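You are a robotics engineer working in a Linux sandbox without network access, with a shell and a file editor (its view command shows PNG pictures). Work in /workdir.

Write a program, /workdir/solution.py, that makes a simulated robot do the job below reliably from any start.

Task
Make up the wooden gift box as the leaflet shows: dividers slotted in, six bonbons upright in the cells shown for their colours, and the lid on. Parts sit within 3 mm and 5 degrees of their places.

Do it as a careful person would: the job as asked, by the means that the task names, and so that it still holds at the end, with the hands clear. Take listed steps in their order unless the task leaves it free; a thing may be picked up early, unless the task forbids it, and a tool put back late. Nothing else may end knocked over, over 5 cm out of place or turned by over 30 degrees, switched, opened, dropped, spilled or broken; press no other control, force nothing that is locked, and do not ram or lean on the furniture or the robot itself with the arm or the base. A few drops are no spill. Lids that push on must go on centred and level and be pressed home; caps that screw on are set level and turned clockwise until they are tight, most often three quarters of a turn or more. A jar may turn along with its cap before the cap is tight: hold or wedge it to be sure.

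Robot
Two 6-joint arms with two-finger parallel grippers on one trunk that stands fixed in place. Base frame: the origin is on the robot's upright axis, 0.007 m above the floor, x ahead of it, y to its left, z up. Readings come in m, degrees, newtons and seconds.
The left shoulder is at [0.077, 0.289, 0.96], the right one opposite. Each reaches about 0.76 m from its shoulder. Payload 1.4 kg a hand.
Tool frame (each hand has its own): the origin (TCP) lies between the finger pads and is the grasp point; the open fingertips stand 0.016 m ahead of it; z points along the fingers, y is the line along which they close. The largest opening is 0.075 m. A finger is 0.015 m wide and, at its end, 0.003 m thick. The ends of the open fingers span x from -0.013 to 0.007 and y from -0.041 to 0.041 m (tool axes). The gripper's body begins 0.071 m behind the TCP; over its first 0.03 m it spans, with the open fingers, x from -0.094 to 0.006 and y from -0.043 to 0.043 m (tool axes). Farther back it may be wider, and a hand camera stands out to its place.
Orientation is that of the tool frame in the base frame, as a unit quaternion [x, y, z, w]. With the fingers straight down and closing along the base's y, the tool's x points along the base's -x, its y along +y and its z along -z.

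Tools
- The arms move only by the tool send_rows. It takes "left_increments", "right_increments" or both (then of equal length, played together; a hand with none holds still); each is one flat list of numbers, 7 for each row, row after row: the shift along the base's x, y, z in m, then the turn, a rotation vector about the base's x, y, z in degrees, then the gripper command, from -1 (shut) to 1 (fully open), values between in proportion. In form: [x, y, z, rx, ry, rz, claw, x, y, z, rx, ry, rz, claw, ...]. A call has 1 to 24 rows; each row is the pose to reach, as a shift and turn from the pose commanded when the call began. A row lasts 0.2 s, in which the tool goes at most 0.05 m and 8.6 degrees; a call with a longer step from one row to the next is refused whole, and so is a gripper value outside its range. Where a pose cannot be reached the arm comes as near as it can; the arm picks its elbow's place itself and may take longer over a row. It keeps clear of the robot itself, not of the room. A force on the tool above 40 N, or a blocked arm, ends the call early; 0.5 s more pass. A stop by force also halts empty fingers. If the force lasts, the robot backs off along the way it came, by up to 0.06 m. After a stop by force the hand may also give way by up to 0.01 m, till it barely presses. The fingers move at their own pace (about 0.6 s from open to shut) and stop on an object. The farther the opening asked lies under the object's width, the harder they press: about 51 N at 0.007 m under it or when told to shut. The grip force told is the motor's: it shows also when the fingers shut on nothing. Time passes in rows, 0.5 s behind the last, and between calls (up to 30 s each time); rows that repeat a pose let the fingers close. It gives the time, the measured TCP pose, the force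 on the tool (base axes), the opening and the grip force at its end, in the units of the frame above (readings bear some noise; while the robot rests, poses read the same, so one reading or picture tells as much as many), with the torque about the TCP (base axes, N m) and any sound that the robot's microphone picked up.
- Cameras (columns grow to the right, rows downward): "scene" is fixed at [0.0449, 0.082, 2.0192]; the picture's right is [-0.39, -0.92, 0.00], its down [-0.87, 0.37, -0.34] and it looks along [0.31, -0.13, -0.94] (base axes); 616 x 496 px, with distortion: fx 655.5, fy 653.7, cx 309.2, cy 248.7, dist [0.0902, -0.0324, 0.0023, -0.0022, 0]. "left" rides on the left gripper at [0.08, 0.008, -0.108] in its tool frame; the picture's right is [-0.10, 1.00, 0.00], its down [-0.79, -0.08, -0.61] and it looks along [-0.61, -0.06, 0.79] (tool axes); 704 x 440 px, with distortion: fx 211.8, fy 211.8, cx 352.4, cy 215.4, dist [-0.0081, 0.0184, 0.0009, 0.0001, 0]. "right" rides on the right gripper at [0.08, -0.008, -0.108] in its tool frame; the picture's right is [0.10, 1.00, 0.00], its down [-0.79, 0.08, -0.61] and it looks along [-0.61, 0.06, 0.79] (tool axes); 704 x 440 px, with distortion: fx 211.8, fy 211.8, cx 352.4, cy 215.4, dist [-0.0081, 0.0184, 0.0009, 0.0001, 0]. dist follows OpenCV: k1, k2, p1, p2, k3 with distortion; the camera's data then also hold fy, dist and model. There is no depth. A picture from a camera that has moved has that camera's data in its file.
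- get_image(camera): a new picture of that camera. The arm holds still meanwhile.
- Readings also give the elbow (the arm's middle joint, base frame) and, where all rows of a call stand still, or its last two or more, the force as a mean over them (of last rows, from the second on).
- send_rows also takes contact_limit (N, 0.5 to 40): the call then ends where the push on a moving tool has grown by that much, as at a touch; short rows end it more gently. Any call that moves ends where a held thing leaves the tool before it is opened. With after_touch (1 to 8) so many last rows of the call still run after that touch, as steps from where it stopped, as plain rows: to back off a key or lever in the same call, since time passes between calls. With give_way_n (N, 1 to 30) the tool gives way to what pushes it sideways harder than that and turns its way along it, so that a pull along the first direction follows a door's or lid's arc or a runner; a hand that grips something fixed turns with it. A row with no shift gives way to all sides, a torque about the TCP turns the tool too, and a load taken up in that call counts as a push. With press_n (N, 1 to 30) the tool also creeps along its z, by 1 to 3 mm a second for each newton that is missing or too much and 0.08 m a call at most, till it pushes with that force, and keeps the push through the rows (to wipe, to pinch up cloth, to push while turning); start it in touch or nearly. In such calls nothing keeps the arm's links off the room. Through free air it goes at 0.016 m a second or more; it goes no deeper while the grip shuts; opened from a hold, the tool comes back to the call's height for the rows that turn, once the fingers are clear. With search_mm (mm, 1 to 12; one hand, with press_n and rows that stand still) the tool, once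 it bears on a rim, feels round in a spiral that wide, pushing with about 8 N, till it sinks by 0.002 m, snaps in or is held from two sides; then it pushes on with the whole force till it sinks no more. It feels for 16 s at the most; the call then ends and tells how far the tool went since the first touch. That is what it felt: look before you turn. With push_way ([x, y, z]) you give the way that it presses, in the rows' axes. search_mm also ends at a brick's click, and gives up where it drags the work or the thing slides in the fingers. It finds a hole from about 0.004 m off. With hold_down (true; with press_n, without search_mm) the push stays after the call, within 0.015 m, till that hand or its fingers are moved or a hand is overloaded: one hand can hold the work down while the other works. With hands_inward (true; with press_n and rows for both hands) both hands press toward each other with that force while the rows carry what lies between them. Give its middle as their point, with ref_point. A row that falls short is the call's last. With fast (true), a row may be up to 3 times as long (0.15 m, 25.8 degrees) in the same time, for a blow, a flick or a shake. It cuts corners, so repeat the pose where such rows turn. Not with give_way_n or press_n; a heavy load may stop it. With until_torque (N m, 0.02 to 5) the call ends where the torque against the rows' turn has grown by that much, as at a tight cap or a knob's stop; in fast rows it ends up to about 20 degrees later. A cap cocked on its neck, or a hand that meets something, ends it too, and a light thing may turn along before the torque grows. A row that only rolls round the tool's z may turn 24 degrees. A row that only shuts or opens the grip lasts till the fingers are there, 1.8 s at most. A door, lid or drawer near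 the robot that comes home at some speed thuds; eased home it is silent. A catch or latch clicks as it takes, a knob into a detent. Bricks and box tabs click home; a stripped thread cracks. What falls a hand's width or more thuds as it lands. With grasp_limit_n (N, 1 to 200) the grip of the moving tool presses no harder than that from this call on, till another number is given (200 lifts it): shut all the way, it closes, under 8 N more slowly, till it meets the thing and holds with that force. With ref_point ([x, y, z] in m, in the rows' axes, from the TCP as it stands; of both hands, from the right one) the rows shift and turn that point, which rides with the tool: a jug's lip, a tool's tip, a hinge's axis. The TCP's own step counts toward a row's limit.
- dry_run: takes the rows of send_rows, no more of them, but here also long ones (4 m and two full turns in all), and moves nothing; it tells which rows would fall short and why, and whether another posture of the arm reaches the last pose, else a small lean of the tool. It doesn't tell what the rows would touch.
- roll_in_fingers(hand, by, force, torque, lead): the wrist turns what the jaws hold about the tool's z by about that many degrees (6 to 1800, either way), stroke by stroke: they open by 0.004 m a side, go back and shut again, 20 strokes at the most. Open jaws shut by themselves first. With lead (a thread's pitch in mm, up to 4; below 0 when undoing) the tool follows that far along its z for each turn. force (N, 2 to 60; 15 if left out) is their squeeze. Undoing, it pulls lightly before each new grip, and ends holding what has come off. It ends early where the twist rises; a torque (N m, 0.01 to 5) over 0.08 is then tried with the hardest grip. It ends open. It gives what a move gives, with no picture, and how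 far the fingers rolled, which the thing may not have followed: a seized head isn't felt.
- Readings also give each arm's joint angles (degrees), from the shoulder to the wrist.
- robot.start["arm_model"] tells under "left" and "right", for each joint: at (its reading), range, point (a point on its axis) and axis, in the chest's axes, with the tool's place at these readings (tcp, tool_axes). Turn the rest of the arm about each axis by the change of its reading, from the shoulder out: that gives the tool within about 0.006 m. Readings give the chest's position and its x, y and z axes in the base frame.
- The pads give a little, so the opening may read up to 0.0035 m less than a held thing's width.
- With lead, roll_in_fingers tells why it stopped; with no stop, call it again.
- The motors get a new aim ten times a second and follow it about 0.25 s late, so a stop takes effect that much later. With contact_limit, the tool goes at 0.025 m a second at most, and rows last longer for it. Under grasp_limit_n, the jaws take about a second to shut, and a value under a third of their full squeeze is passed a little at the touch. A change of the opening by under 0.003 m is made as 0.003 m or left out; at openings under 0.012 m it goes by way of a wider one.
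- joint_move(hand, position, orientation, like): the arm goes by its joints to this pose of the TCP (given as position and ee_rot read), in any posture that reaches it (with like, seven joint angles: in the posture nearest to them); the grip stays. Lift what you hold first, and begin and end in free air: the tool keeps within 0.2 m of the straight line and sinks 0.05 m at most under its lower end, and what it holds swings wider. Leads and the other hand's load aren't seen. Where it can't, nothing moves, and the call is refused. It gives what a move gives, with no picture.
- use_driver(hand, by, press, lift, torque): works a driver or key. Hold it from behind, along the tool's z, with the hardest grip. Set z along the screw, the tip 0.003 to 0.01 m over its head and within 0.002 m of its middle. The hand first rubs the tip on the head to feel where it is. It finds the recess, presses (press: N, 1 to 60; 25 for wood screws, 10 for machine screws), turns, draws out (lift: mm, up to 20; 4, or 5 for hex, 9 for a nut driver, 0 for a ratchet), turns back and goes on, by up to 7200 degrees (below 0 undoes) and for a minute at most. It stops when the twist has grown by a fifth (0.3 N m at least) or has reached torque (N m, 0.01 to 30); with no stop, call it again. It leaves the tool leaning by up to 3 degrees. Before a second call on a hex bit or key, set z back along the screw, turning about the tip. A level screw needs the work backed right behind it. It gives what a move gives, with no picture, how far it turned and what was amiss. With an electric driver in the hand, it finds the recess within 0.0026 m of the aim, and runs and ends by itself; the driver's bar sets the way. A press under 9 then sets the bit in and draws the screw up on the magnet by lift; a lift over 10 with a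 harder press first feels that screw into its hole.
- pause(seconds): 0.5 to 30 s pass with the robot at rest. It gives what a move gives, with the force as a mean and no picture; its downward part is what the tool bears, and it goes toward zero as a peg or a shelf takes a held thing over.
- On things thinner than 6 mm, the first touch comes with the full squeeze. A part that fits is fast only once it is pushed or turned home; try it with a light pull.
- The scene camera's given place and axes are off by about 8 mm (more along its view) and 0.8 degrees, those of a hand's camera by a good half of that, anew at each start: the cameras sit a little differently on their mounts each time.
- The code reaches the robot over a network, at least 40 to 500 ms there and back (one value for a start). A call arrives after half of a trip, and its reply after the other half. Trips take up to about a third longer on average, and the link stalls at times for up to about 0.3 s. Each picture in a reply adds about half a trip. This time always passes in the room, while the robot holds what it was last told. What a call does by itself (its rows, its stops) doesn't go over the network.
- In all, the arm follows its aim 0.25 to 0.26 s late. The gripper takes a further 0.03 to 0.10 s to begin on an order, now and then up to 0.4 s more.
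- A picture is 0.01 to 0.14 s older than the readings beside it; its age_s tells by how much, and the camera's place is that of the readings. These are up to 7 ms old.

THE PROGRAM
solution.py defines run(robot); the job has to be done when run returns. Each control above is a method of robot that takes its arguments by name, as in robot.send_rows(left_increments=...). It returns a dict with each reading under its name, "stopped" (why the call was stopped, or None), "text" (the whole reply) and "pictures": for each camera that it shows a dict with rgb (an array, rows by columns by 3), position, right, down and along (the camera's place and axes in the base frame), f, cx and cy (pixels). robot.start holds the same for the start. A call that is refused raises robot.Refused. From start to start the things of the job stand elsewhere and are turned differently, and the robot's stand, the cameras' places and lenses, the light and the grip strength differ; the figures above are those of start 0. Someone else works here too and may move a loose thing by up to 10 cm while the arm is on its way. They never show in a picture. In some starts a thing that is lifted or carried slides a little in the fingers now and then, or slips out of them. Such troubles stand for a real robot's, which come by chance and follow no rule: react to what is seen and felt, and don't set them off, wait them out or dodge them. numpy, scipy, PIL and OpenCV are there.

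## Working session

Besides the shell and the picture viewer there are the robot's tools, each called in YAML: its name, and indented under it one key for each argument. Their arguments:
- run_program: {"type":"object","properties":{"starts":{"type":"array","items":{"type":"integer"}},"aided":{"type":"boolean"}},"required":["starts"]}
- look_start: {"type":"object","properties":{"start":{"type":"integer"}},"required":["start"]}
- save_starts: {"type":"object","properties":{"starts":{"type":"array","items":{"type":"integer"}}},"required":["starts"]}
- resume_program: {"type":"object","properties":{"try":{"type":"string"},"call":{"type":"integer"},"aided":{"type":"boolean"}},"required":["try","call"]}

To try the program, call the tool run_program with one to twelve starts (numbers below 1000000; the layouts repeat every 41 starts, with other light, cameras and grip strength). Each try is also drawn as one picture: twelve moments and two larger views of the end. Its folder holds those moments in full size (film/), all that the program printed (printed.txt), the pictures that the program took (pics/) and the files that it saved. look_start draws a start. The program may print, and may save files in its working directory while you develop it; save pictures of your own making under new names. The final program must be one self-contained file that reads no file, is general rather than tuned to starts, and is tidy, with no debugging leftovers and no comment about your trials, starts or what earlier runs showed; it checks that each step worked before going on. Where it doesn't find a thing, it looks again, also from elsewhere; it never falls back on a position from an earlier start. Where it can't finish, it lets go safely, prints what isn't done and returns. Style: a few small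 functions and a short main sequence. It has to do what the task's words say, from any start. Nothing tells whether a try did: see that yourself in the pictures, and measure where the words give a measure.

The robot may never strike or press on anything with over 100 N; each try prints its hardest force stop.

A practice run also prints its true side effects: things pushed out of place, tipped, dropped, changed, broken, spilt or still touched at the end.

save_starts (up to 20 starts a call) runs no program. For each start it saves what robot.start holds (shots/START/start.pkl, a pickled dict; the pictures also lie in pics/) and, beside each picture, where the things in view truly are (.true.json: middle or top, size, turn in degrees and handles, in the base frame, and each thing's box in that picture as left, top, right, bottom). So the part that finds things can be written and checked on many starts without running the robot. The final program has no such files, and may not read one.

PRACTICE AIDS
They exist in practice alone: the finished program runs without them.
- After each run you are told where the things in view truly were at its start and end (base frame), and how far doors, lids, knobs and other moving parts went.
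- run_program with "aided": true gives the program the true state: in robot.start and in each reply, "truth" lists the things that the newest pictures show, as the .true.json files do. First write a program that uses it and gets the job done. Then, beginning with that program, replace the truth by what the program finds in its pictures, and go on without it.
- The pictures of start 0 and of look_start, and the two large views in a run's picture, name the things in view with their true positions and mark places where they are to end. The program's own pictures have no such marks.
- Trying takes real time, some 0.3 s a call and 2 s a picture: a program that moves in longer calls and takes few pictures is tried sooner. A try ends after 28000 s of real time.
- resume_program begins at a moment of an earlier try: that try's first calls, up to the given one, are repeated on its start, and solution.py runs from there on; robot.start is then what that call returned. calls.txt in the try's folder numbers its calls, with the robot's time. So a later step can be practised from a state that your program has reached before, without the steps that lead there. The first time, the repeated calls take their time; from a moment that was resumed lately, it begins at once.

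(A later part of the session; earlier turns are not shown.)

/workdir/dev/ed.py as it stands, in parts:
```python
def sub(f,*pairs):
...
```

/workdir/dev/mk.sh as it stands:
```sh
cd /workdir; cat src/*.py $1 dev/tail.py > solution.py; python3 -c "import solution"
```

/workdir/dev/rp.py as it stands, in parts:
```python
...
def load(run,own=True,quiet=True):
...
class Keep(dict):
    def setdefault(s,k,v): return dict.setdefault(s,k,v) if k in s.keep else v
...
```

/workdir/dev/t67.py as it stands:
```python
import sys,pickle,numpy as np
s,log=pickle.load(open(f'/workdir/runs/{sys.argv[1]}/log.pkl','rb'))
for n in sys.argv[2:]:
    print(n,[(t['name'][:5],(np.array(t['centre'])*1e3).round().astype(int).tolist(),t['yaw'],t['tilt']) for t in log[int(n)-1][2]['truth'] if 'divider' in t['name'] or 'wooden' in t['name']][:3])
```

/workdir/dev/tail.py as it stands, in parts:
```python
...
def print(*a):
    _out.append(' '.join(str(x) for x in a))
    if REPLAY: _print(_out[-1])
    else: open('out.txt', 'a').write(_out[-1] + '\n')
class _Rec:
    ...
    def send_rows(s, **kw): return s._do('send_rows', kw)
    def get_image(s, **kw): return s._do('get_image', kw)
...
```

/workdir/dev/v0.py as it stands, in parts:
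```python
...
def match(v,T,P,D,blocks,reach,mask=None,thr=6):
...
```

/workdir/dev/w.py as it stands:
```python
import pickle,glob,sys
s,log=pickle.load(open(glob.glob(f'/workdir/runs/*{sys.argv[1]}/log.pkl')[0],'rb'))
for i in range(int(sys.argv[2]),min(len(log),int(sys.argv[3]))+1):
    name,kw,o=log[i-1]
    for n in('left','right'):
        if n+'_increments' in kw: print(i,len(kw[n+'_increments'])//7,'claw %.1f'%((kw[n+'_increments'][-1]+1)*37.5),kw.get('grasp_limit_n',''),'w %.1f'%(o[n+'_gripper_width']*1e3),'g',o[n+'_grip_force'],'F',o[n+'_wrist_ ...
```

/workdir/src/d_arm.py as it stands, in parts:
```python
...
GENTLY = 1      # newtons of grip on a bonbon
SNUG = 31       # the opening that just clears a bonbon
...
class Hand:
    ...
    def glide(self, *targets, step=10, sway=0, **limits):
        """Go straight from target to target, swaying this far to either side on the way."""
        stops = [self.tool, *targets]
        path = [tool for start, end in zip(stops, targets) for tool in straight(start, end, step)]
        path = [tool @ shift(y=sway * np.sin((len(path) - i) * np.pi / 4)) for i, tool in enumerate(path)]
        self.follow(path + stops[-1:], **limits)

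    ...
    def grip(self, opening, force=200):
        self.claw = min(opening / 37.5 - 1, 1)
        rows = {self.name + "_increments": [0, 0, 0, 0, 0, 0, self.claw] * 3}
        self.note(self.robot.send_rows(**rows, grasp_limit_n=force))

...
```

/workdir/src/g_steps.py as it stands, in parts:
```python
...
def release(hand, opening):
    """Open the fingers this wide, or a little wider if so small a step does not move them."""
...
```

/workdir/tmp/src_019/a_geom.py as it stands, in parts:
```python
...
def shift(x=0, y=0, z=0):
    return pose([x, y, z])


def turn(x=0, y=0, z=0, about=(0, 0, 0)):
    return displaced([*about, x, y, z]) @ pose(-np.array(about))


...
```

```bash
cd /workdir && dev/s 036_start174 244 282 2>&1 | cut -c1-170; python3 dev/w.py 036_start174 262 278; cat dev/s dev/b dev/y
```

```text
 #246 [0.2 -2.5 47.3 -0.7 0.7 -1.4] T[0.5 -3.0 46.5] 1 q 0.98 1.00 slid [1.8 3.2 -0.2] F0 w28.3
 #248 [1.1 1.3 22.7 -0.2 0.1 -0.2] T[1.5 1.0 21.5] 1 q 0.94 1.00 slid [1.8 3.2 -0.2] F0 w28.3
 #250 [0.8 0.5 21.1 0.0 0.3 -0.3] T[1.5 0.0 20.5] 0 q 0.94 0.00 slid [1.8 3.2 -0.2] F0 w28.3
 #252 [0.5 -0.2 2.7 0.1 0.3 -0.4] T[0.5 0.0 1.5] 0 q 0.94 0.00 slid [1.8 3.2 -0.2] F0 w28.3
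 #262 box [9.3 15.8 57.0 -12.2 29.5 71.2] q 0.97 F [-1 0 2] z -1.1
 SEAT #262 white bonbon 2.4 [1.3 -1.5] T[1.5 -2.0 -0.5] 0 1.00
 PICK #262 white bonbon left at [456.5 86.1 744.3] tilt 15 yaw -90 to yaw -90 roll 0
 #266 white bonbon [-0.8 -1.1 37.9 -0.5 -0.3 0.3] q 0.00 F [0 0 1] z 3.7
 #269 white bonbon [0.8 0.6 14.6 0.1 -0.2 0.2] q 0.00 F [0 0 1] z 3.7
 #271 white bonbon [0.4 0.1 -0.3 -0.2 0.0 -0.1] q 0.00 F [-2 0 1] z 3.8
 #278 [-1.6 -0.2 44.8 -0.1 0.1 -0.2] T[-1.5 0.0 44.5] 0 q 0.98 0.90 slid [-0.5 1.1 0.1] F1 w27.9
 #280 [0.3 0.2 24.4 -0.2 0.1 -0.4] T[0.5 1.0 24.5] 0 q 0.99 0.90 slid [-0.5 1.1 0.1] F0 w27.9
 #282 [-0.2 -0.6 2.1 -0.3 0.1 -0.3] T[-0.5 0.0 1.5] 0 q 0.97 0.00 slid [-0.5 1.1 0.1] F1 w27.9
263 3 claw 31.0 200 w 31.9 g 0.1 F [-0.5, 0.9, 0.4] z 832.9
264 24 claw 31.0  w 31.9 g 0.1 F [1.7, -1.0, -1.1] z 827.1
265 23 claw 31.0  w 31.9 g 0.1 F [0.0, 0.0, 0.6] z 818.2
267 3 claw 31.0  w 31.9 g 0.1 F [0.0, 0.2, 1.4] z 816.7
268 16 claw 31.0  w 31.9 g 0.0 F [-0.5, 0.2, 0.8] z 795.0
270 10 claw 31.0  w 31.9 g 0.1 F [-2.1, 0.2, 1.3] z 780.3
272 3 claw 31.0 200 w 31.9 g 0.1 F [-1.9, 1.2, 1.1] z 780.3
273 3 claw 0.0 1 w 27.1 g 5.4 F [-0.9, -0.1, 1.2] z 779.8
274 3 claw 31.0 200 w 31.3 g 0.1 F [0.0, 0.4, 0.6] z 779.7
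275 3 claw 0.0 1 w 27.9 g 2.4 F [1.5, -0.8, 0.2] z 779.5
276 7 claw 0.0  w 27.9 g 3.3 F [0.5, -0.7, -0.8] z 790.5
277 10 claw 0.0  w 27.9 g 3.3 F [3.2, 0.2, 0.6] z 824.8
#!/bin/sh
/workdir/dev/o $1 | awk -v a=$2 -v b=$3 '{ if (match($0,/#[0-9]+/)) n=substr($0,RSTART+1,RLENGTH-1)+0; if (n>=a && n<=b) print }' | grep -v TEXT | cut -c1-125
#!/usr/bin/env python3
"""brief report of a batch"""
import sys,glob,re
for d in sorted(glob.glob(f'/workdir/runs/{sys.argv[1]}*')):
    o=[]
    for l in open(d+'/out.txt'):
        l=l.strip();m=re.match(r'SEAT #(\d+) (\w+).*? (inf|[-\d.]+) \[.*?\] (?:T\[(.*?)\] (\d+))? ?([\d.]+)',l)
        if m:
            t=[float(x) for x in m[4].split()] if m[4] else None
            o.append('%s%s %s'%(m[2][:2],m[1],m[3])+('/%.1f'%(t[0]**2+t[1]**2)**.5+(' TILT'+m[5] if int(m[5])>2 else '') if t else ''))
        elif l.startswith('Trying'): o.append('!'+re.sub('the | bonbon| divider','',l[14:])[:42])
        elif l.startswith('BACK'): o[-1]+=l[5:]
        elif l.startswith(('Stopping','CARRY')) or 'Error' in l: o.append(re.sub(' +',' ',l)[:60])
        elif 'TEXT' in l and ('heard' in l or 'reach' in l): o.append(l.split()[0]+('reach' if 'reach' in l else re.search('heard[^\']*',l)[0]))
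    print(d[14:],'; '.join(o))
#!/usr/bin/env python3
"""true state in the box through a run (aided): changes and the last one"""
import sys,glob,pickle,numpy as np
CELL=dict(green=(1,1),brown=(0,1),pink=(-1,1),orange=(1,-1),white=(0,-1),purple=(-1,-1))
for d in sorted(glob.glob(f'/workdir/runs/{sys.argv[1]}*')):
    s,log=pickle.load(open(d+'/log.pkl','rb'));last={};o=[]
    for n,(name,kw,r) in enumerate(log,1):
        T=r.get('truth') if name=='get_image' else None
        b=[t for t in T or [] if t['name']=='wooden gift box']
        if not b: continue
        b=b[0];a=np.radians(b['yaw']);M=np.array([[np.cos(a),np.sin(a),0],[-np.sin(a),np.cos(a),0],[0,0,1]])
        for t in T:
            p=M@(np.array(t['centre'])-b['centre'])*1e3;k=t['name'].split()[0]
            if abs(p[0])>70 or abs(p[1])>50 or p[2]>(-5.5 if k=='short' else -1.5): continue
            if k=='short': k+='+-'[int(p[0]<0)];v=(t['yaw']-b['yaw'])%180-90
            elif k in CELL and not t['tilt']: v=np.hypot(abs(p[0])-44.4*abs(CELL[k][0]),abs(p[1])-22.45)
            else: continue
            if k in last and abs(v)-abs(last[k])>(1.5 if 'short' in k else 1.2): o.append('#%d %s %.1f>%.1f'%(n,k,last[k],v))
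            last[k]=v
    print(d[14:],' '.join('%.1f'%v for v in last.values()),'|',*o)
```

```bash
cd /workdir && dev/y 036_start174; python3 dev/t67.py 036_start174 252 262 266 269 271 278 280 282 | cut -c1-200; python3 dev/w.py 036_start174 251 261
```

```text
036_start174 0.0 2.0 2.2 1.6 1.8 1.8 2.5 1.8 | #258 short+ 0.0>-2.0 #258 short- 0.0>2.0 #278 short+ -2.0>-10.0 #278 short- 2.0>11.0 #353 white 1.5>4.7 #364 orange 0.8>3.5 #393 white 3.6>6.3 #514 white 1.1>2.5
252 [('woode', [448, 107, 770], -180.0, 0), ('long ', [448, 107, 764], 0.0, 0), ('short', [426, 107, 764], -90.0, 0)]
262 [('woode', [448, 107, 770], -180.0, 0), ('long ', [448, 107, 764], 0.0, 0), ('short', [426, 107, 764], -92.0, 2)]
266 [('woode', [448, 107, 770], -180.0, 0), ('long ', [448, 107, 764], 0.0, 0), ('short', [426, 107, 764], -92.0, 2)]
269 [('woode', [448, 107, 770], -180.0, 0), ('long ', [448, 107, 764], 0.0, 0), ('short', [426, 107, 764], -92.0, 2)]
271 [('woode', [448, 107, 770], -180.0, 0), ('long ', [448, 107, 764], 0.0, 0), ('short', [426, 107, 764], -92.0, 0)]
278 [('woode', [449, 107, 770], -180.0, 0), ('long ', [449, 107, 764], 1.0, 0), ('short', [427, 107, 764], -100.0, 0)]
280 [('woode', [449, 107, 770], -180.0, 0), ('long ', [449, 107, 764], 1.0, 0), ('short', [427, 107, 764], -100.0, 0)]
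282 [('woode', [449, 107, 770], -180.0, 0), ('long ', [449, 107, 764], 1.0, 0), ('short', [427, 107, 764], -100.0, 0)]
251 14 claw 0.0  w 28.3 g 2.3 F [-0.9, -0.3, -0.3] z 780.4
253 3 claw 30.6 1 w 29.0 g 1.6 F [-2.0, -3.1, 0.0] z 779.5
254 3 claw 31.0 1 w 29.3 g 0.9 F [0.5, 0.1, 0.0] z 779.5
255 3 claw 31.4 1 w 32.1 g 0.0 F [1.2, 1.1, -1.1] z 780.1
256 3 claw 31.4 200 w 32.1 g 0.0 F [0.9, 0.5, 0.4] z 780.1
257 10 claw 31.4  w 32.1 g 0.0 F [0.0, -0.3, -0.4] z 821.6
259 18 claw 31.4  w 32.1 g 0.1 F [0.1, 0.4, 0.0] z 896.7
260 18 claw 31.4  w 32.1 g 0.0 F [-1.0, 0.7, -1.3] z 952.0
261 24 claw 31.4  w 31.9 g 0.1 F [-0.6, 0.2, 1.5] z 832.9
```

```bash
cd /workdir && cat > solution.py <<'E'
def run(robot):
    def g(o,f):
        r=robot.send_rows(left_increments=[0,0,0,0,0,0,min(o/37.5-1,1)]*3,grasp_limit_n=f)
        T=robot.get_image(camera='scene').get('truth',[])+robot.get_image(camera='left').get('truth',[])
        print(o,f,r['left_gripper_width'],r['left_grip_force'],sorted({(t['name'][:2],round(t['centre'][0]*1e3),t['yaw']) for t in T if 'short' in t['name']}))
    g(31,200);g(0,1);g(31,200);g(0,1);g(31,200);g(0,1);g(31,1);g(0,1)
E
```

```text
(no output)
```

resume_program:
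  try: "036_start174"
  call: 271
  aided: true

```text
start 174: the program ran to its end; ended at 617 s after 24 calls; force stops 0; side effects: bonbon vanilla is still touched; picture: runs/037_start174/film.png
truly, at the start (base frame, m): wooden gift box middle [0.455, 0.096, 0.77], turned -180.0 degrees; long divider middle [0.475, 0.307, 0.771], turned 2.0 degrees; short divider middle [0.476, 0.267, 0.771], turned 2.0 degrees; short divider middle [0.478, 0.227, 0.771], turned 2.0 degrees; brown bonbon middle [0.382, -0.107, 0.766], turned 82.0 degrees; purple bonbon middle [0.439, -0.115, 0.766], turned 82.0 degrees; green bonbon middle [0.431, -0.173, 0.766], turned 82.0 degrees; orange bonbon middle [0.496, -0.123, 0.766], turned 82.0 degrees; pink bonbon middle [0.489, -0.181, 0.766], turned 82.0 degrees; white bonbon middle [0.546, -0.189, 0.766], turned 82.0 degrees; gift box lid middle [0.605, 0.228, 0.764], turned -97.0 degrees; yellow bonbon middle [0.374, -0.165, 0.766], turned 82.0 degrees; slat rack middle [0.476, 0.267, 0.759], turned -88.0 degrees; bonbon dish middle [0.464, -0.148, 0.754], turned -98.0 degrees
truly, at the end (base frame, m): wooden gift box middle [0.449, 0.107, 0.77], turned -180.0 degrees; long divider middle [0.449, 0.107, 0.764], turned 0.0 degrees; short divider middle [0.427, 0.107, 0.764], turned -100.0 degrees; short divider middle [0.471, 0.107, 0.764], turned -79.0 degrees; brown bonbon middle [0.449, 0.129, 0.767], turned 33.0 degrees; purple bonbon middle [0.439, -0.115, 0.766], turned 82.0 degrees; green bonbon middle [0.495, 0.131, 0.767], turned 158.0 degrees; orange bonbon middle [0.493, 0.084, 0.767], turned 98.0 degrees; pink bonbon middle [0.404, 0.131, 0.767], turned 78.0 degrees; white bonbon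 middle [0.449, 0.086, 0.767], turned 172.0 degrees; gift box lid middle [0.605, 0.228, 0.764], turned -97.0 degrees; slat rack middle [0.476, 0.268, 0.759], turned -87.0 degrees; bonbon dish middle [0.464, -0.148, 0.754], turned -98.0 degrees; blue bonbon middle [0.554, -0.131, 0.766], turned 82.0 degrees; yellow bonbon middle [0.374, -0.165, 0.766], turned 82.0 degrees; gift box leaflet middle [0.764, 0.079, 0.882], turned -99.0 degrees
31 200 0.0319 0.1 [('sh', 426, -92.0), ('sh', 470, -88.0)]
0 1 0.0271 5.5 [('sh', 426, -92.0), ('sh', 470, -88.0)]
31 200 0.0313 0.0 [('sh', 427, -100.0), ('sh', 471, -79.0)]
0 1 0.0279 3.1 [('sh', 427, -100.0), ('sh', 471, -79.0)]
31 200 0.0309 0.0 [('sh', 427, -100.0), ('sh', 471, -79.0)]
0 1 0.0283 2.1 [('sh', 427, -100.0), ('sh', 471, -79.0)]
31 1 0.0313 0.1 [('sh', 427, -100.0), ('sh', 471, -79.0)]
0 1 0.0278 2.9 [('sh', 427, -100.0), ('sh', 471, -79.0)]
```

```bash
cd /workdir && sed -i '$d' solution.py && echo "    g(0,1);g(31,1);g(0,1);g(31,1);g(0,1);g(31,1);g(31,200);g(0,1);g(31,1);g(0,1);g(31,1);g(0,1);g(31,200)" >> solution.py
```

```text
(no output)
```

resume_program:
  try: "036_start174"
  call: 271
  aided: true

```text
start 174: the program ran to its end; ended at 627 s after 39 calls; force stops 0; side effects: none; picture: runs/038_start174/film.png
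truly, at the start (base frame, m): wooden gift box middle [0.455, 0.096, 0.77], turned -180.0 degrees; long divider middle [0.475, 0.307, 0.771], turned 2.0 degrees; short divider middle [0.476, 0.267, 0.771], turned 2.0 degrees; short divider middle [0.478, 0.227, 0.771], turned 2.0 degrees; brown bonbon middle [0.382, -0.107, 0.766], turned 82.0 degrees; purple bonbon middle [0.439, -0.115, 0.766], turned 82.0 degrees; green bonbon middle [0.431, -0.173, 0.766], turned 82.0 degrees; orange bonbon middle [0.496, -0.123, 0.766], turned 82.0 degrees; pink bonbon middle [0.489, -0.181, 0.766], turned 82.0 degrees; white bonbon middle [0.546, -0.189, 0.766], turned 82.0 degrees; gift box lid middle [0.605, 0.228, 0.764], turned -97.0 degrees; yellow bonbon middle [0.374, -0.165, 0.766], turned 82.0 degrees; slat rack middle [0.476, 0.267, 0.759], turned -88.0 degrees; bonbon dish middle [0.464, -0.148, 0.754], turned -98.0 degrees
truly, at the end (base frame, m): wooden gift box middle [0.449, 0.107, 0.77], turned -180.0 degrees; long divider middle [0.449, 0.107, 0.764], turned 1.0 degrees; short divider middle [0.427, 0.107, 0.764], turned -100.0 degrees; short divider middle [0.471, 0.107, 0.764], turned -79.0 degrees; brown bonbon middle [0.449, 0.129, 0.767], turned 32.0 degrees; purple bonbon middle [0.439, -0.115, 0.766], turned 82.0 degrees; green bonbon middle [0.495, 0.131, 0.767], turned 158.0 degrees; orange bonbon middle [0.493, 0.084, 0.767], turned 98.0 degrees; pink bonbon middle [0.404, 0.131, 0.767], turned 78.0 degrees; white bonbon middle [0.449, 0.086, 0.767], turned 172.0 degrees; gift box lid middle [0.605, 0.228, 0.764], turned -97.0 degrees; slat rack middle [0.476, 0.268, 0.759], turned -87.0 degrees; bonbon dish middle [0.464, -0.148, 0.754],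 turned -98.0 degrees; blue bonbon middle [0.554, -0.131, 0.766], turned 82.0 degrees; yellow bonbon middle [0.374, -0.165, 0.766], turned 82.0 degrees; gift box leaflet middle [0.764, 0.079, 0.882], turned -99.0 degrees
0 1 0.0271 5.2 [('sh', 426, -92.0), ('sh', 470, -88.0)]
31 1 0.0313 0.1 [('sh', 427, -100.0), ('sh', 471, -79.0)]
0 1 0.0279 2.8 [('sh', 427, -100.0), ('sh', 471, -79.0)]
31 1 0.0309 0.1 [('sh', 427, -100.0), ('sh', 471, -79.0)]
0 1 0.0283 1.7 [('sh', 427, -100.0), ('sh', 471, -79.0)]
31 1 0.0313 0.1 [('sh', 427, -100.0), ('sh', 471, -79.0)]
31 200 0.0313 0.2 [('sh', 427, -100.0), ('sh', 471, -79.0)]
0 1 0.0285 1.0 [('sh', 427, -100.0), ('sh', 471, -79.0)]
31 1 0.0315 0.0 [('sh', 427, -100.0), ('sh', 471, -79.0)]
0 1 0.0281 2.1 [('sh', 427, -100.0), ('sh', 471, -79.0)]
31 1 0.031 0.1 [('sh', 427, -100.0), ('sh', 471, -79.0)]
0 1 0.0283 1.8 [('sh', 427, -100.0), ('sh', 471, -79.0)]
31 200 0.0313 0.0 [('sh', 427, -100.0), ('sh', 471, -79.0)]
```

```bash
cd /workdir && sed -i '$d' solution.py && echo "    g(0,1);g(27,1);g(28,1);g(29,1);g(29.5,1);g(30,1);g(30.5,1);g(31,1);g(34,1);g(37,1);g(40,1)" >> solution.py; sed -i "s/print(o,f,/print(o,f,r['t'],/" solution.py
```

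```text
(no output)
```

resume_program:
  try: "036_start174"
  call: 271
  aided: true

```text
start 174: the program ran to its end; ended at 623 s after 33 calls; force stops 0; side effects: bonbon vanilla broken; gift short is still touched; gift short is still touched; picture: runs/039_start174/film.png
truly, at the start (base frame, m): wooden gift box middle [0.455, 0.096, 0.77], turned -180.0 degrees; long divider middle [0.475, 0.307, 0.771], turned 2.0 degrees; short divider middle [0.476, 0.267, 0.771], turned 2.0 degrees; short divider middle [0.478, 0.227, 0.771], turned 2.0 degrees; brown bonbon middle [0.382, -0.107, 0.766], turned 82.0 degrees; purple bonbon middle [0.439, -0.115, 0.766], turned 82.0 degrees; green bonbon middle [0.431, -0.173, 0.766], turned 82.0 degrees; orange bonbon middle [0.496, -0.123, 0.766], turned 82.0 degrees; pink bonbon middle [0.489, -0.181, 0.766], turned 82.0 degrees; white bonbon middle [0.546, -0.189, 0.766], turned 82.0 degrees; gift box lid middle [0.605, 0.228, 0.764], turned -97.0 degrees; yellow bonbon middle [0.374, -0.165, 0.766], turned 82.0 degrees; slat rack middle [0.476, 0.267, 0.759], turned -88.0 degrees; bonbon dish middle [0.464, -0.148, 0.754], turned -98.0 degrees
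truly, at the end (base frame, m): wooden gift box middle [0.449, 0.107, 0.77], turned -180.0 degrees; long divider middle [0.449, 0.107, 0.764], turned 0.0 degrees; short divider middle [0.426, 0.107, 0.764], turned -100.0 degrees; short divider middle [0.471, 0.107, 0.764], turned -76.0 degrees; brown bonbon middle [0.449, 0.129, 0.767], turned 32.0 degrees; purple bonbon middle [0.439, -0.115, 0.766], turned 82.0 degrees; green bonbon middle [0.495, 0.131, 0.767], turned 158.0 degrees; orange bonbon middle [0.494, 0.084, 0.767], turned 98.0 degrees; pink bonbon middle [0.404, 0.131, 0.767], turned 78.0 degrees; white bonbon middle [0.45, 0.086, 0.767], turned 173.0 degrees; gift box lid middle [0.605, 0.228, 0.764], turned -97.0 degrees; slat rack middle [0.476, 0.268, 0.759], turned -87.0 degrees; bonbon dish middle [0.464, -0.148, 0.754], turned -98.0 degrees; blue bonbon middle [0.554, -0.131, 0.766], turned 82.0 degrees; yellow bonbon middle [0.374, -0.165, 0.766], turned 82.0 degrees; gift box leaflet middle [0.764, 0.079, 0.882], turned -99.0 degrees
0 1 601.6 0.0271 5.0 [('sh', 426, -92.0), ('sh', 470, -88.0)]
27 1 603.5 0.0273 0.1 [('sh', 426, -92.0), ('sh', 470, -88.0)]
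28 1 605.6 0.0273 0.1 [('sh', 426, -92.0), ('sh', 470, -88.0)]
29 1 607.6 0.0273 0.1 [('sh', 426, -92.0), ('sh', 470, -88.0)]
29.5 1 610.1 0.0273 0.0 [('sh', 426, -92.0), ('sh', 470, -88.0)]
30 1 612.1 0.0301 0.0 [('sh', 426, -92.0), ('sh', 470, -88.0)]
30.5 1 614.1 0.0301 0.0 [('sh', 426, -92.0), ('sh', 470, -88.0)]
31 1 616.1 0.0301 0.0 [('sh', 426, -92.0), ('sh', 470, -88.0)]
34 1 618.1 0.0342 0.0 [('sh', 427, -92.0), ('sh', 471, -85.0)]
37 1 620.0 0.0372 0.1 [('sh', 427, -99.0), ('sh', 471, -79.0)]
40 1 622.0 0.0385 0.0 [('sh', 426, -100.0), ('sh', 471, -76.0)]
```

```bash
cd /workdir && cat > dev/t70.py <<'E'
import sys,glob,pickle,numpy as np
def state(r):
    T=r.get('truth') or []
    b=[t for t in T if t['name']=='wooden gift box']
    if not b: return {}
    b=b[0];a=np.radians(b['yaw']);M=np.array([[np.cos(a),np.sin(a),0],[-np.sin(a),np.cos(a),0],[0,0,1]]);o={'M':M,'c':np.array(b['centre'])}
    for t in T:
        p=M@(np.array(t['centre'])-b['centre'])*1e3
        if 'short' in t['name'] and abs(p[0])<70 and abs(p[1])<50: o[int(p[0]<0)]=(t['yaw']-b['yaw'])%180-90
    return o
rows=[]
for d in sorted(sum([glob.glob(f'/workdir/runs/{a}*') for a in sys.argv[1:]],[])):
    try: s,log=pickle.load(open(d+'/log.pkl','rb'))
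    except Exception: continue
    S={};prev={}
    for n,(name,kw,r) in enumerate(log):
        if name=='get_image': S.update(state(r)); continue
        h=[k for k in kw if k.endswith('increments')][0][:-11];claw=(kw[h+'_increments'][-1]+1)*37.5
        w=r[h+'_gripper_width']*1e3
        if h in prev and prev[h][0]==0 and 29<claw<33 and 0 in S and 1 in S:
            p=S['M']@(np.array(r[h+'_position'])-S['c'])*1e3
            from scipy.spatial.transform import Rotation as R
            y=S['M']@R.from_quat(r[h+'_ee_rot']).as_matrix()[:,1]
            if abs(p[0])<22 and abs(p[1])<50 and abs(y[0])>.9:
                N={}
                for m in range(n,min(n+20,len(log))):
                    if log[m][0]=='get_image':
                        for k,v in state(log[m][2]).items(): N.setdefault(k,v)
                ws=[round(log[m][2][h+'_gripper_width']*1e3,1) for m in range(n,n+4) if 'grasp_limit_n' in log[m][1]]
                rows.append((round(claw-prev[h][1],1),d[14:17]+d[23:],n+1,round(prev[h][1],1),round(claw,1),ws,[N.get(k,99)-S[k] for k in(0,1)]))
        prev[h]=(claw,w)
for r in sorted(rows): print(*r)
E
python3 dev/t70.py 034 035 036
```

```text
2.1 036183 198 28.5 30.6 [29.1, 29.4, 32.1, 32.1] [0.0, 0.0]
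2.2 036204 318 28.4 30.6 [28.7, 29.4, 32.3, 32.3] [0.0, 0.0]
2.2 036204 526 28.4 30.6 [29.0, 32.0, 32.0] [0.0, -1.0]
2.3 036174 253 28.3 30.6 [29.0, 29.3, 32.1, 32.1] [-2.0, 2.0]
2.3 036174 457 28.3 30.6 [31.3, 31.3] [0.0, 1.0]
2.3 036199 184 28.3 30.6 [31.0, 31.0] [0.0, 0.0]
2.4 036174 164 28.2 30.6 [31.2, 31.2] [0.0, 0.0]
2.4 036183 293 28.2 30.6 [31.2, 31.2] [0.0, 0.0]
2.5 036199 155 28.1 30.6 [31.1, 31.1] [0.0, 0.0]
2.5 036204 170 28.1 30.6 [31.4, 31.4] [2.0, 0.0]
2.7 036174 285 27.9 30.6 [30.9, 30.9] [0.0, 0.0]
2.8 036187 251 27.8 30.6 [31.0, 31.0] [0.0, 0.0]
2.8 036202 300 27.8 30.6 [30.7, 30.7] [0.0, 0.0]
2.9 036203 250 27.7 30.6 [30.8, 30.8] [0.0, 0.0]
3.0 036202 207 27.6 30.6 [30.7, 30.7] [0.0, 0.0]
3.1 036203 162 27.5 30.6 [30.6, 30.6] [0.0, 0.0]
3.2 036199 260 27.4 30.6 [30.4, 30.4] [0.0, 0.0]
3.9 036174 274 27.1 31.0 [31.3, 27.9] [-8.0, 9.0]
```

```bash
cd /workdir && cat dev/ed.py; cat > dev/t71.py <<'E'
# placement: last steering error, truth then, and result of first check (all in seat frame: y = closing axis)
import sys,glob,re,numpy as np
R=[]
for d in sorted(sum([glob.glob(f'/workdir/runs/{a}*') for a in sys.argv[1:]],[])):
    last=None
    try: L=open(d+'/out.txt').read().split('\n')
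    except Exception: continue
    for l in L:
        m=re.match(r' PICK #\d+ (\w+) (\w+) (\w+) .*tilt (-?\d+).*roll (-?\d+)',l)
        if m: pk=m.groups();last=None
        m=re.match(r'  #(\d+) \[(.*?)\] T\[(.*?)\].*slid \[(.*?)\]',l)
        if m: last=[np.array(m[i].split(),float) for i in (2,3,4)]
        m=re.match(r' SEAT #(\d+) (\w+) bonbon ([\d.]+) \[(.*?)\] T\[(.*?)\]',l)
        if m and last and pk[0]==m[2]:
            R.append((pk[0],int(pk[3]),int(pk[4]),*last[0][:3],*last[1],*np.array(m[5].split(),float)[:2],float(m[3]),d[14:17]+d[23:],m[1]));last=None
A=np.array([r[1:12] for r in R],float);C=np.array([r[0] for r in R])
np.set_printoptions(precision=2,suppress=True,linewidth=200)
for nm,s in [(c,C==c) for c in sorted(set(C))]+[('roll%d'%r,A[:,1]==r) for r in sorted(set(A[:,1]))]:
    print(nm,s.sum(),'bel',A[s,2:5].mean(0),'T-bel',(A[s,5:8]-A[s,2:5]).mean(0),(A[s,5:7]-A[s,2:4]).std(0),'rel',(A[s,8:10]-A[s,5:7]).mean(0),(A[s,8:10]-A[s,5:7]).std(0),'end',A[s,8:10].mean(0))
print(np.histogram(A[:,10],[0,.5,1,1.5,2.1,2.5,3,99])[0])
E
python3 dev/t71.py 036
```

```text
def sub(f,*pairs):
    p='/workdir/'+(f if '/' in f else 'src/'+[x for x in __import__('os').listdir('/workdir/src') if x.startswith(f+'_')][0]);s=open(p).read()
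    for a,b in zip(pairs[::2],pairs[1::2]):
        if isinstance(a,tuple):
            i=s.index(a[0]);j=s.index(a[1],i+1) if a[1] else len(s);s=s[:i]+b+s[j:]
        else:
            assert a in s,a
            s=s.replace(a,b)
    open(p,'w').write(s)
brown 10 bel [-0.12 -0.11  2.42] T-bel [ 0.45 -0.09 -1.02] [0.76 0.38] rel [-0.09  0.23] [0.56 0.81] end [0.24 0.03]
green 12 bel [0.05 0.08 2.49] T-bel [0.35 0.05 0.09] [0.9 0.5] rel [0.19 0.03] [0.65 0.81] end [0.59 0.17]
orange 9 bel [ 0.01 -0.02  2.66] T-bel [ 0.36 -0.02 -0.93] [0.74 0.67] rel [ 0.09 -0.12] [0.5  0.38] end [ 0.46 -0.17]
pink 11 bel [0.06 0.02 2.75] T-bel [ 0.15  0.16 -0.61] [0.65 0.63] rel [0.77 0.31] [2.71 0.85] end [0.98 0.49]
purple 11 bel [ 0.12 -0.11  2.41] T-bel [ 0.67 -0.18 -1.09] [1.07 0.76] rel [-0.02 -0.12] [0.43 0.52] end [ 0.77 -0.41]
white 10 bel [0.14 0.02 2.75] T-bel [-0.31  0.22 -0.35] [0.93 0.32] rel [ 0.18 -0.41] [0.35 0.81] end [ 0.01 -0.17]
roll-8 27 bel [ 0.17 -0.13  2.54] T-bel [ 0.23 -0.36 -0.37] [1.  0.5] rel [ 0.03 -0.32] [0.55 0.59] end [ 0.43 -0.81]
roll0 14 bel [-0.01 -0.    2.59] T-bel [ 0.34  0.09 -0.94] [0.84 0.31] rel [0.   0.23] [0.38 0.73] end [0.33 0.32]
roll8 22 bel [-0.07  0.1   2.61] T-bel [ 0.31  0.45 -0.75] [0.83 0.5 ] rel [0.53 0.23] [1.97 0.83] end [0.76 0.79]
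[ 3 16 19 13  7  4  1]
```

```bash
cd /workdir && cat >> dev/t71.py <<'E'
import os
if os.environ.get('L'):
    for r in R:
        if r[11]>float(os.environ['L']): s=np.sign(r[2]) or 1; print(r[12],r[13],r[0][:3],r[1],r[2],'bel',np.array(r[3:6])*[1,s,1],'T',np.array(r[6:9])*[1,s,1],'end',np.array(r[9:11])*[1,s],r[11])
E
L=1.9 python3 dev/t71.py 036 | tail -n +11
```

```text
036174 262 whi 20 -8 bel [0.5 0.2 2.7] T [ 0.5 -0.   1.5] end [1.5 2. ] 2.4
036181 250 whi 20 0 bel [0.  0.7 3. ] T [-1.5  1.1  4.5] end [-1.5  1.1] 2.1
036183 151 gre 25 -8 bel [ 0.5 -0.1  2.5] T [2.5 0.6 8.5] end [2.7 1.5] 2.8
036183 177 gre 15 -8 bel [0.1 0.4 2.4] T [0.6 1.  2.5] end [1.3 1. ] 2.1
036187 127 gre 15 8 bel [ 0.4 -0.5  3.3] T [ 1.2 -0.1  1.5] end [2.3 0.8] 2.2
036199 161 bro 15 0 bel [ 0.6 -0.3  2.5] T [ 2.1 -0.5  0.5] end [ 1.8 -1.5] 2.4
036199 287 pur 15 -8 bel [0.6 0.3 2.6] T [ 2.1  0.6 -0.5] end [3.1 0.9] 2.2
036202 143 gre 30 8 bel [-0.2 -0.4  1.9] T [-1.4 -0.8  2.5] end [-1.7  1.4] 2.2
036204 200 pin 15 -8 bel [ 0.5 -0.5  2.5] T [ 2.2  0.4 -0.5] end [2.2 0.4] 2.5
036204 236 pin 15 8 bel [ 0.1 -0.3  1.7] T [-0.2  0.3  0.5] end [9.1 3.1] 10.8
036204 356 pur 15 8 bel [ 0.1 -0.1  2.6] T [ 2.4  1.3 -0.5] end [2.3 0.3] 2.5
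036204 389 pur 15 -8 bel [0.3 0.4 1.7] T [ 1.7  0.6 -0.5] end [0.7 0.6] 2.7
```

```bash
cd /workdir/dev && python3 - <<'E'
from ed import sub
sub('e','turn(x=roll, about=spot[:3, 3])','turn(x=roll, about=place)')
sub('d',('    def pinch(self):','    def is_gripping'),'''    def loosen(self):
        """Open by the least step that the fingers make; told a wider one, they spring far apart."""
        for _ in range(3):
            before = self.opening
            self.grip(before + 2.8, GENTLY)
            if self.opening > before + 2:
                return

    def pinch(self):
        """Close on a bonbon from close by, and anew if the grip turns out rather firm."""
        self.grip(SNUG)
        self.grip(0, GENTLY)
        for _ in range(3):
            if self.squeeze > 4.5:
                self.loosen()
                self.grip(0, GENTLY)

''')
sub('g',('def release(hand','def comes_free'),'''def release(hand):
    """Let go where the fingers have little room, and keep them firmly apart."""
    hand.loosen()
    hand.grip(hand.opening)
    hand.held = None


def let_go(hand):
    release(hand)
    hand.grip(hand.spread)
    hand.glide(shift(z=45) @ hand.tool)


''','release(hand, SNUG - 0.4)','release(hand)','release(hand, hand.hold.width + 2.5)','release(hand)')
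E
cd ..; python3 dev/w.py 036_start204 222 232
```

```text
223 16 claw 0.0  w 28.4 g 2.5 F [0.2, 0.5, -0.7] z 805.0
225 16 claw 0.0  w 28.4 g 2.8 F [-0.8, 0.5, 0.2] z 784.2
227 10 claw 0.0  w 28.4 g 3.0 F [-1.5, 1.2, 0.0] z 781.5
229 3 claw 30.6 1 w 29.0 g 1.9 F [-0.3, -0.1, 0.2] z 780.8
230 3 claw 31.0 1 w 29.4 g 2.6 F [0.0, -0.2, -0.5] z 780.8
231 3 claw 31.4 1 w 31.7 g 0.1 F [-0.1, 0.8, -1.3] z 780.8
232 3 claw 31.4 200 w 31.7 g 0.0 F [0.6, -0.4, 0.4] z 780.8
```

```bash
cd /workdir/dev && python3 - <<'E'
from ed import sub
sub('d',('    def loosen(self):','    def pinch'),'''    def release(self):
        """Open by the least step that the fingers make; told a wider one, they spring far apart."""
        for _ in range(3):
            wanted = self.opening + 2.8
            self.grip(wanted, GENTLY)
            if self.opening > wanted - 0.8:
                break
        self.grip(wanted)
        self.held = None

''','self.loosen()','self.release()')
sub('g',('def release(hand','def comes_free'),'''def let_go(hand):
    hand.grip(hand.spread, GENTLY if hand.held.round else 200)
    hand.held = None
    hand.glide(shift(z=45) @ hand.tool)


''','release(hand)','hand.release()')
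E
cd ..; grep -n "release" src/*.py; sh dev/mk.sh
```

```text
src/d_arm.py:156:    def release(self):
src/d_arm.py:172:                self.release()
src/g_steps.py:178:    hand.release()
src/g_steps.py:362:                hand.release()
```

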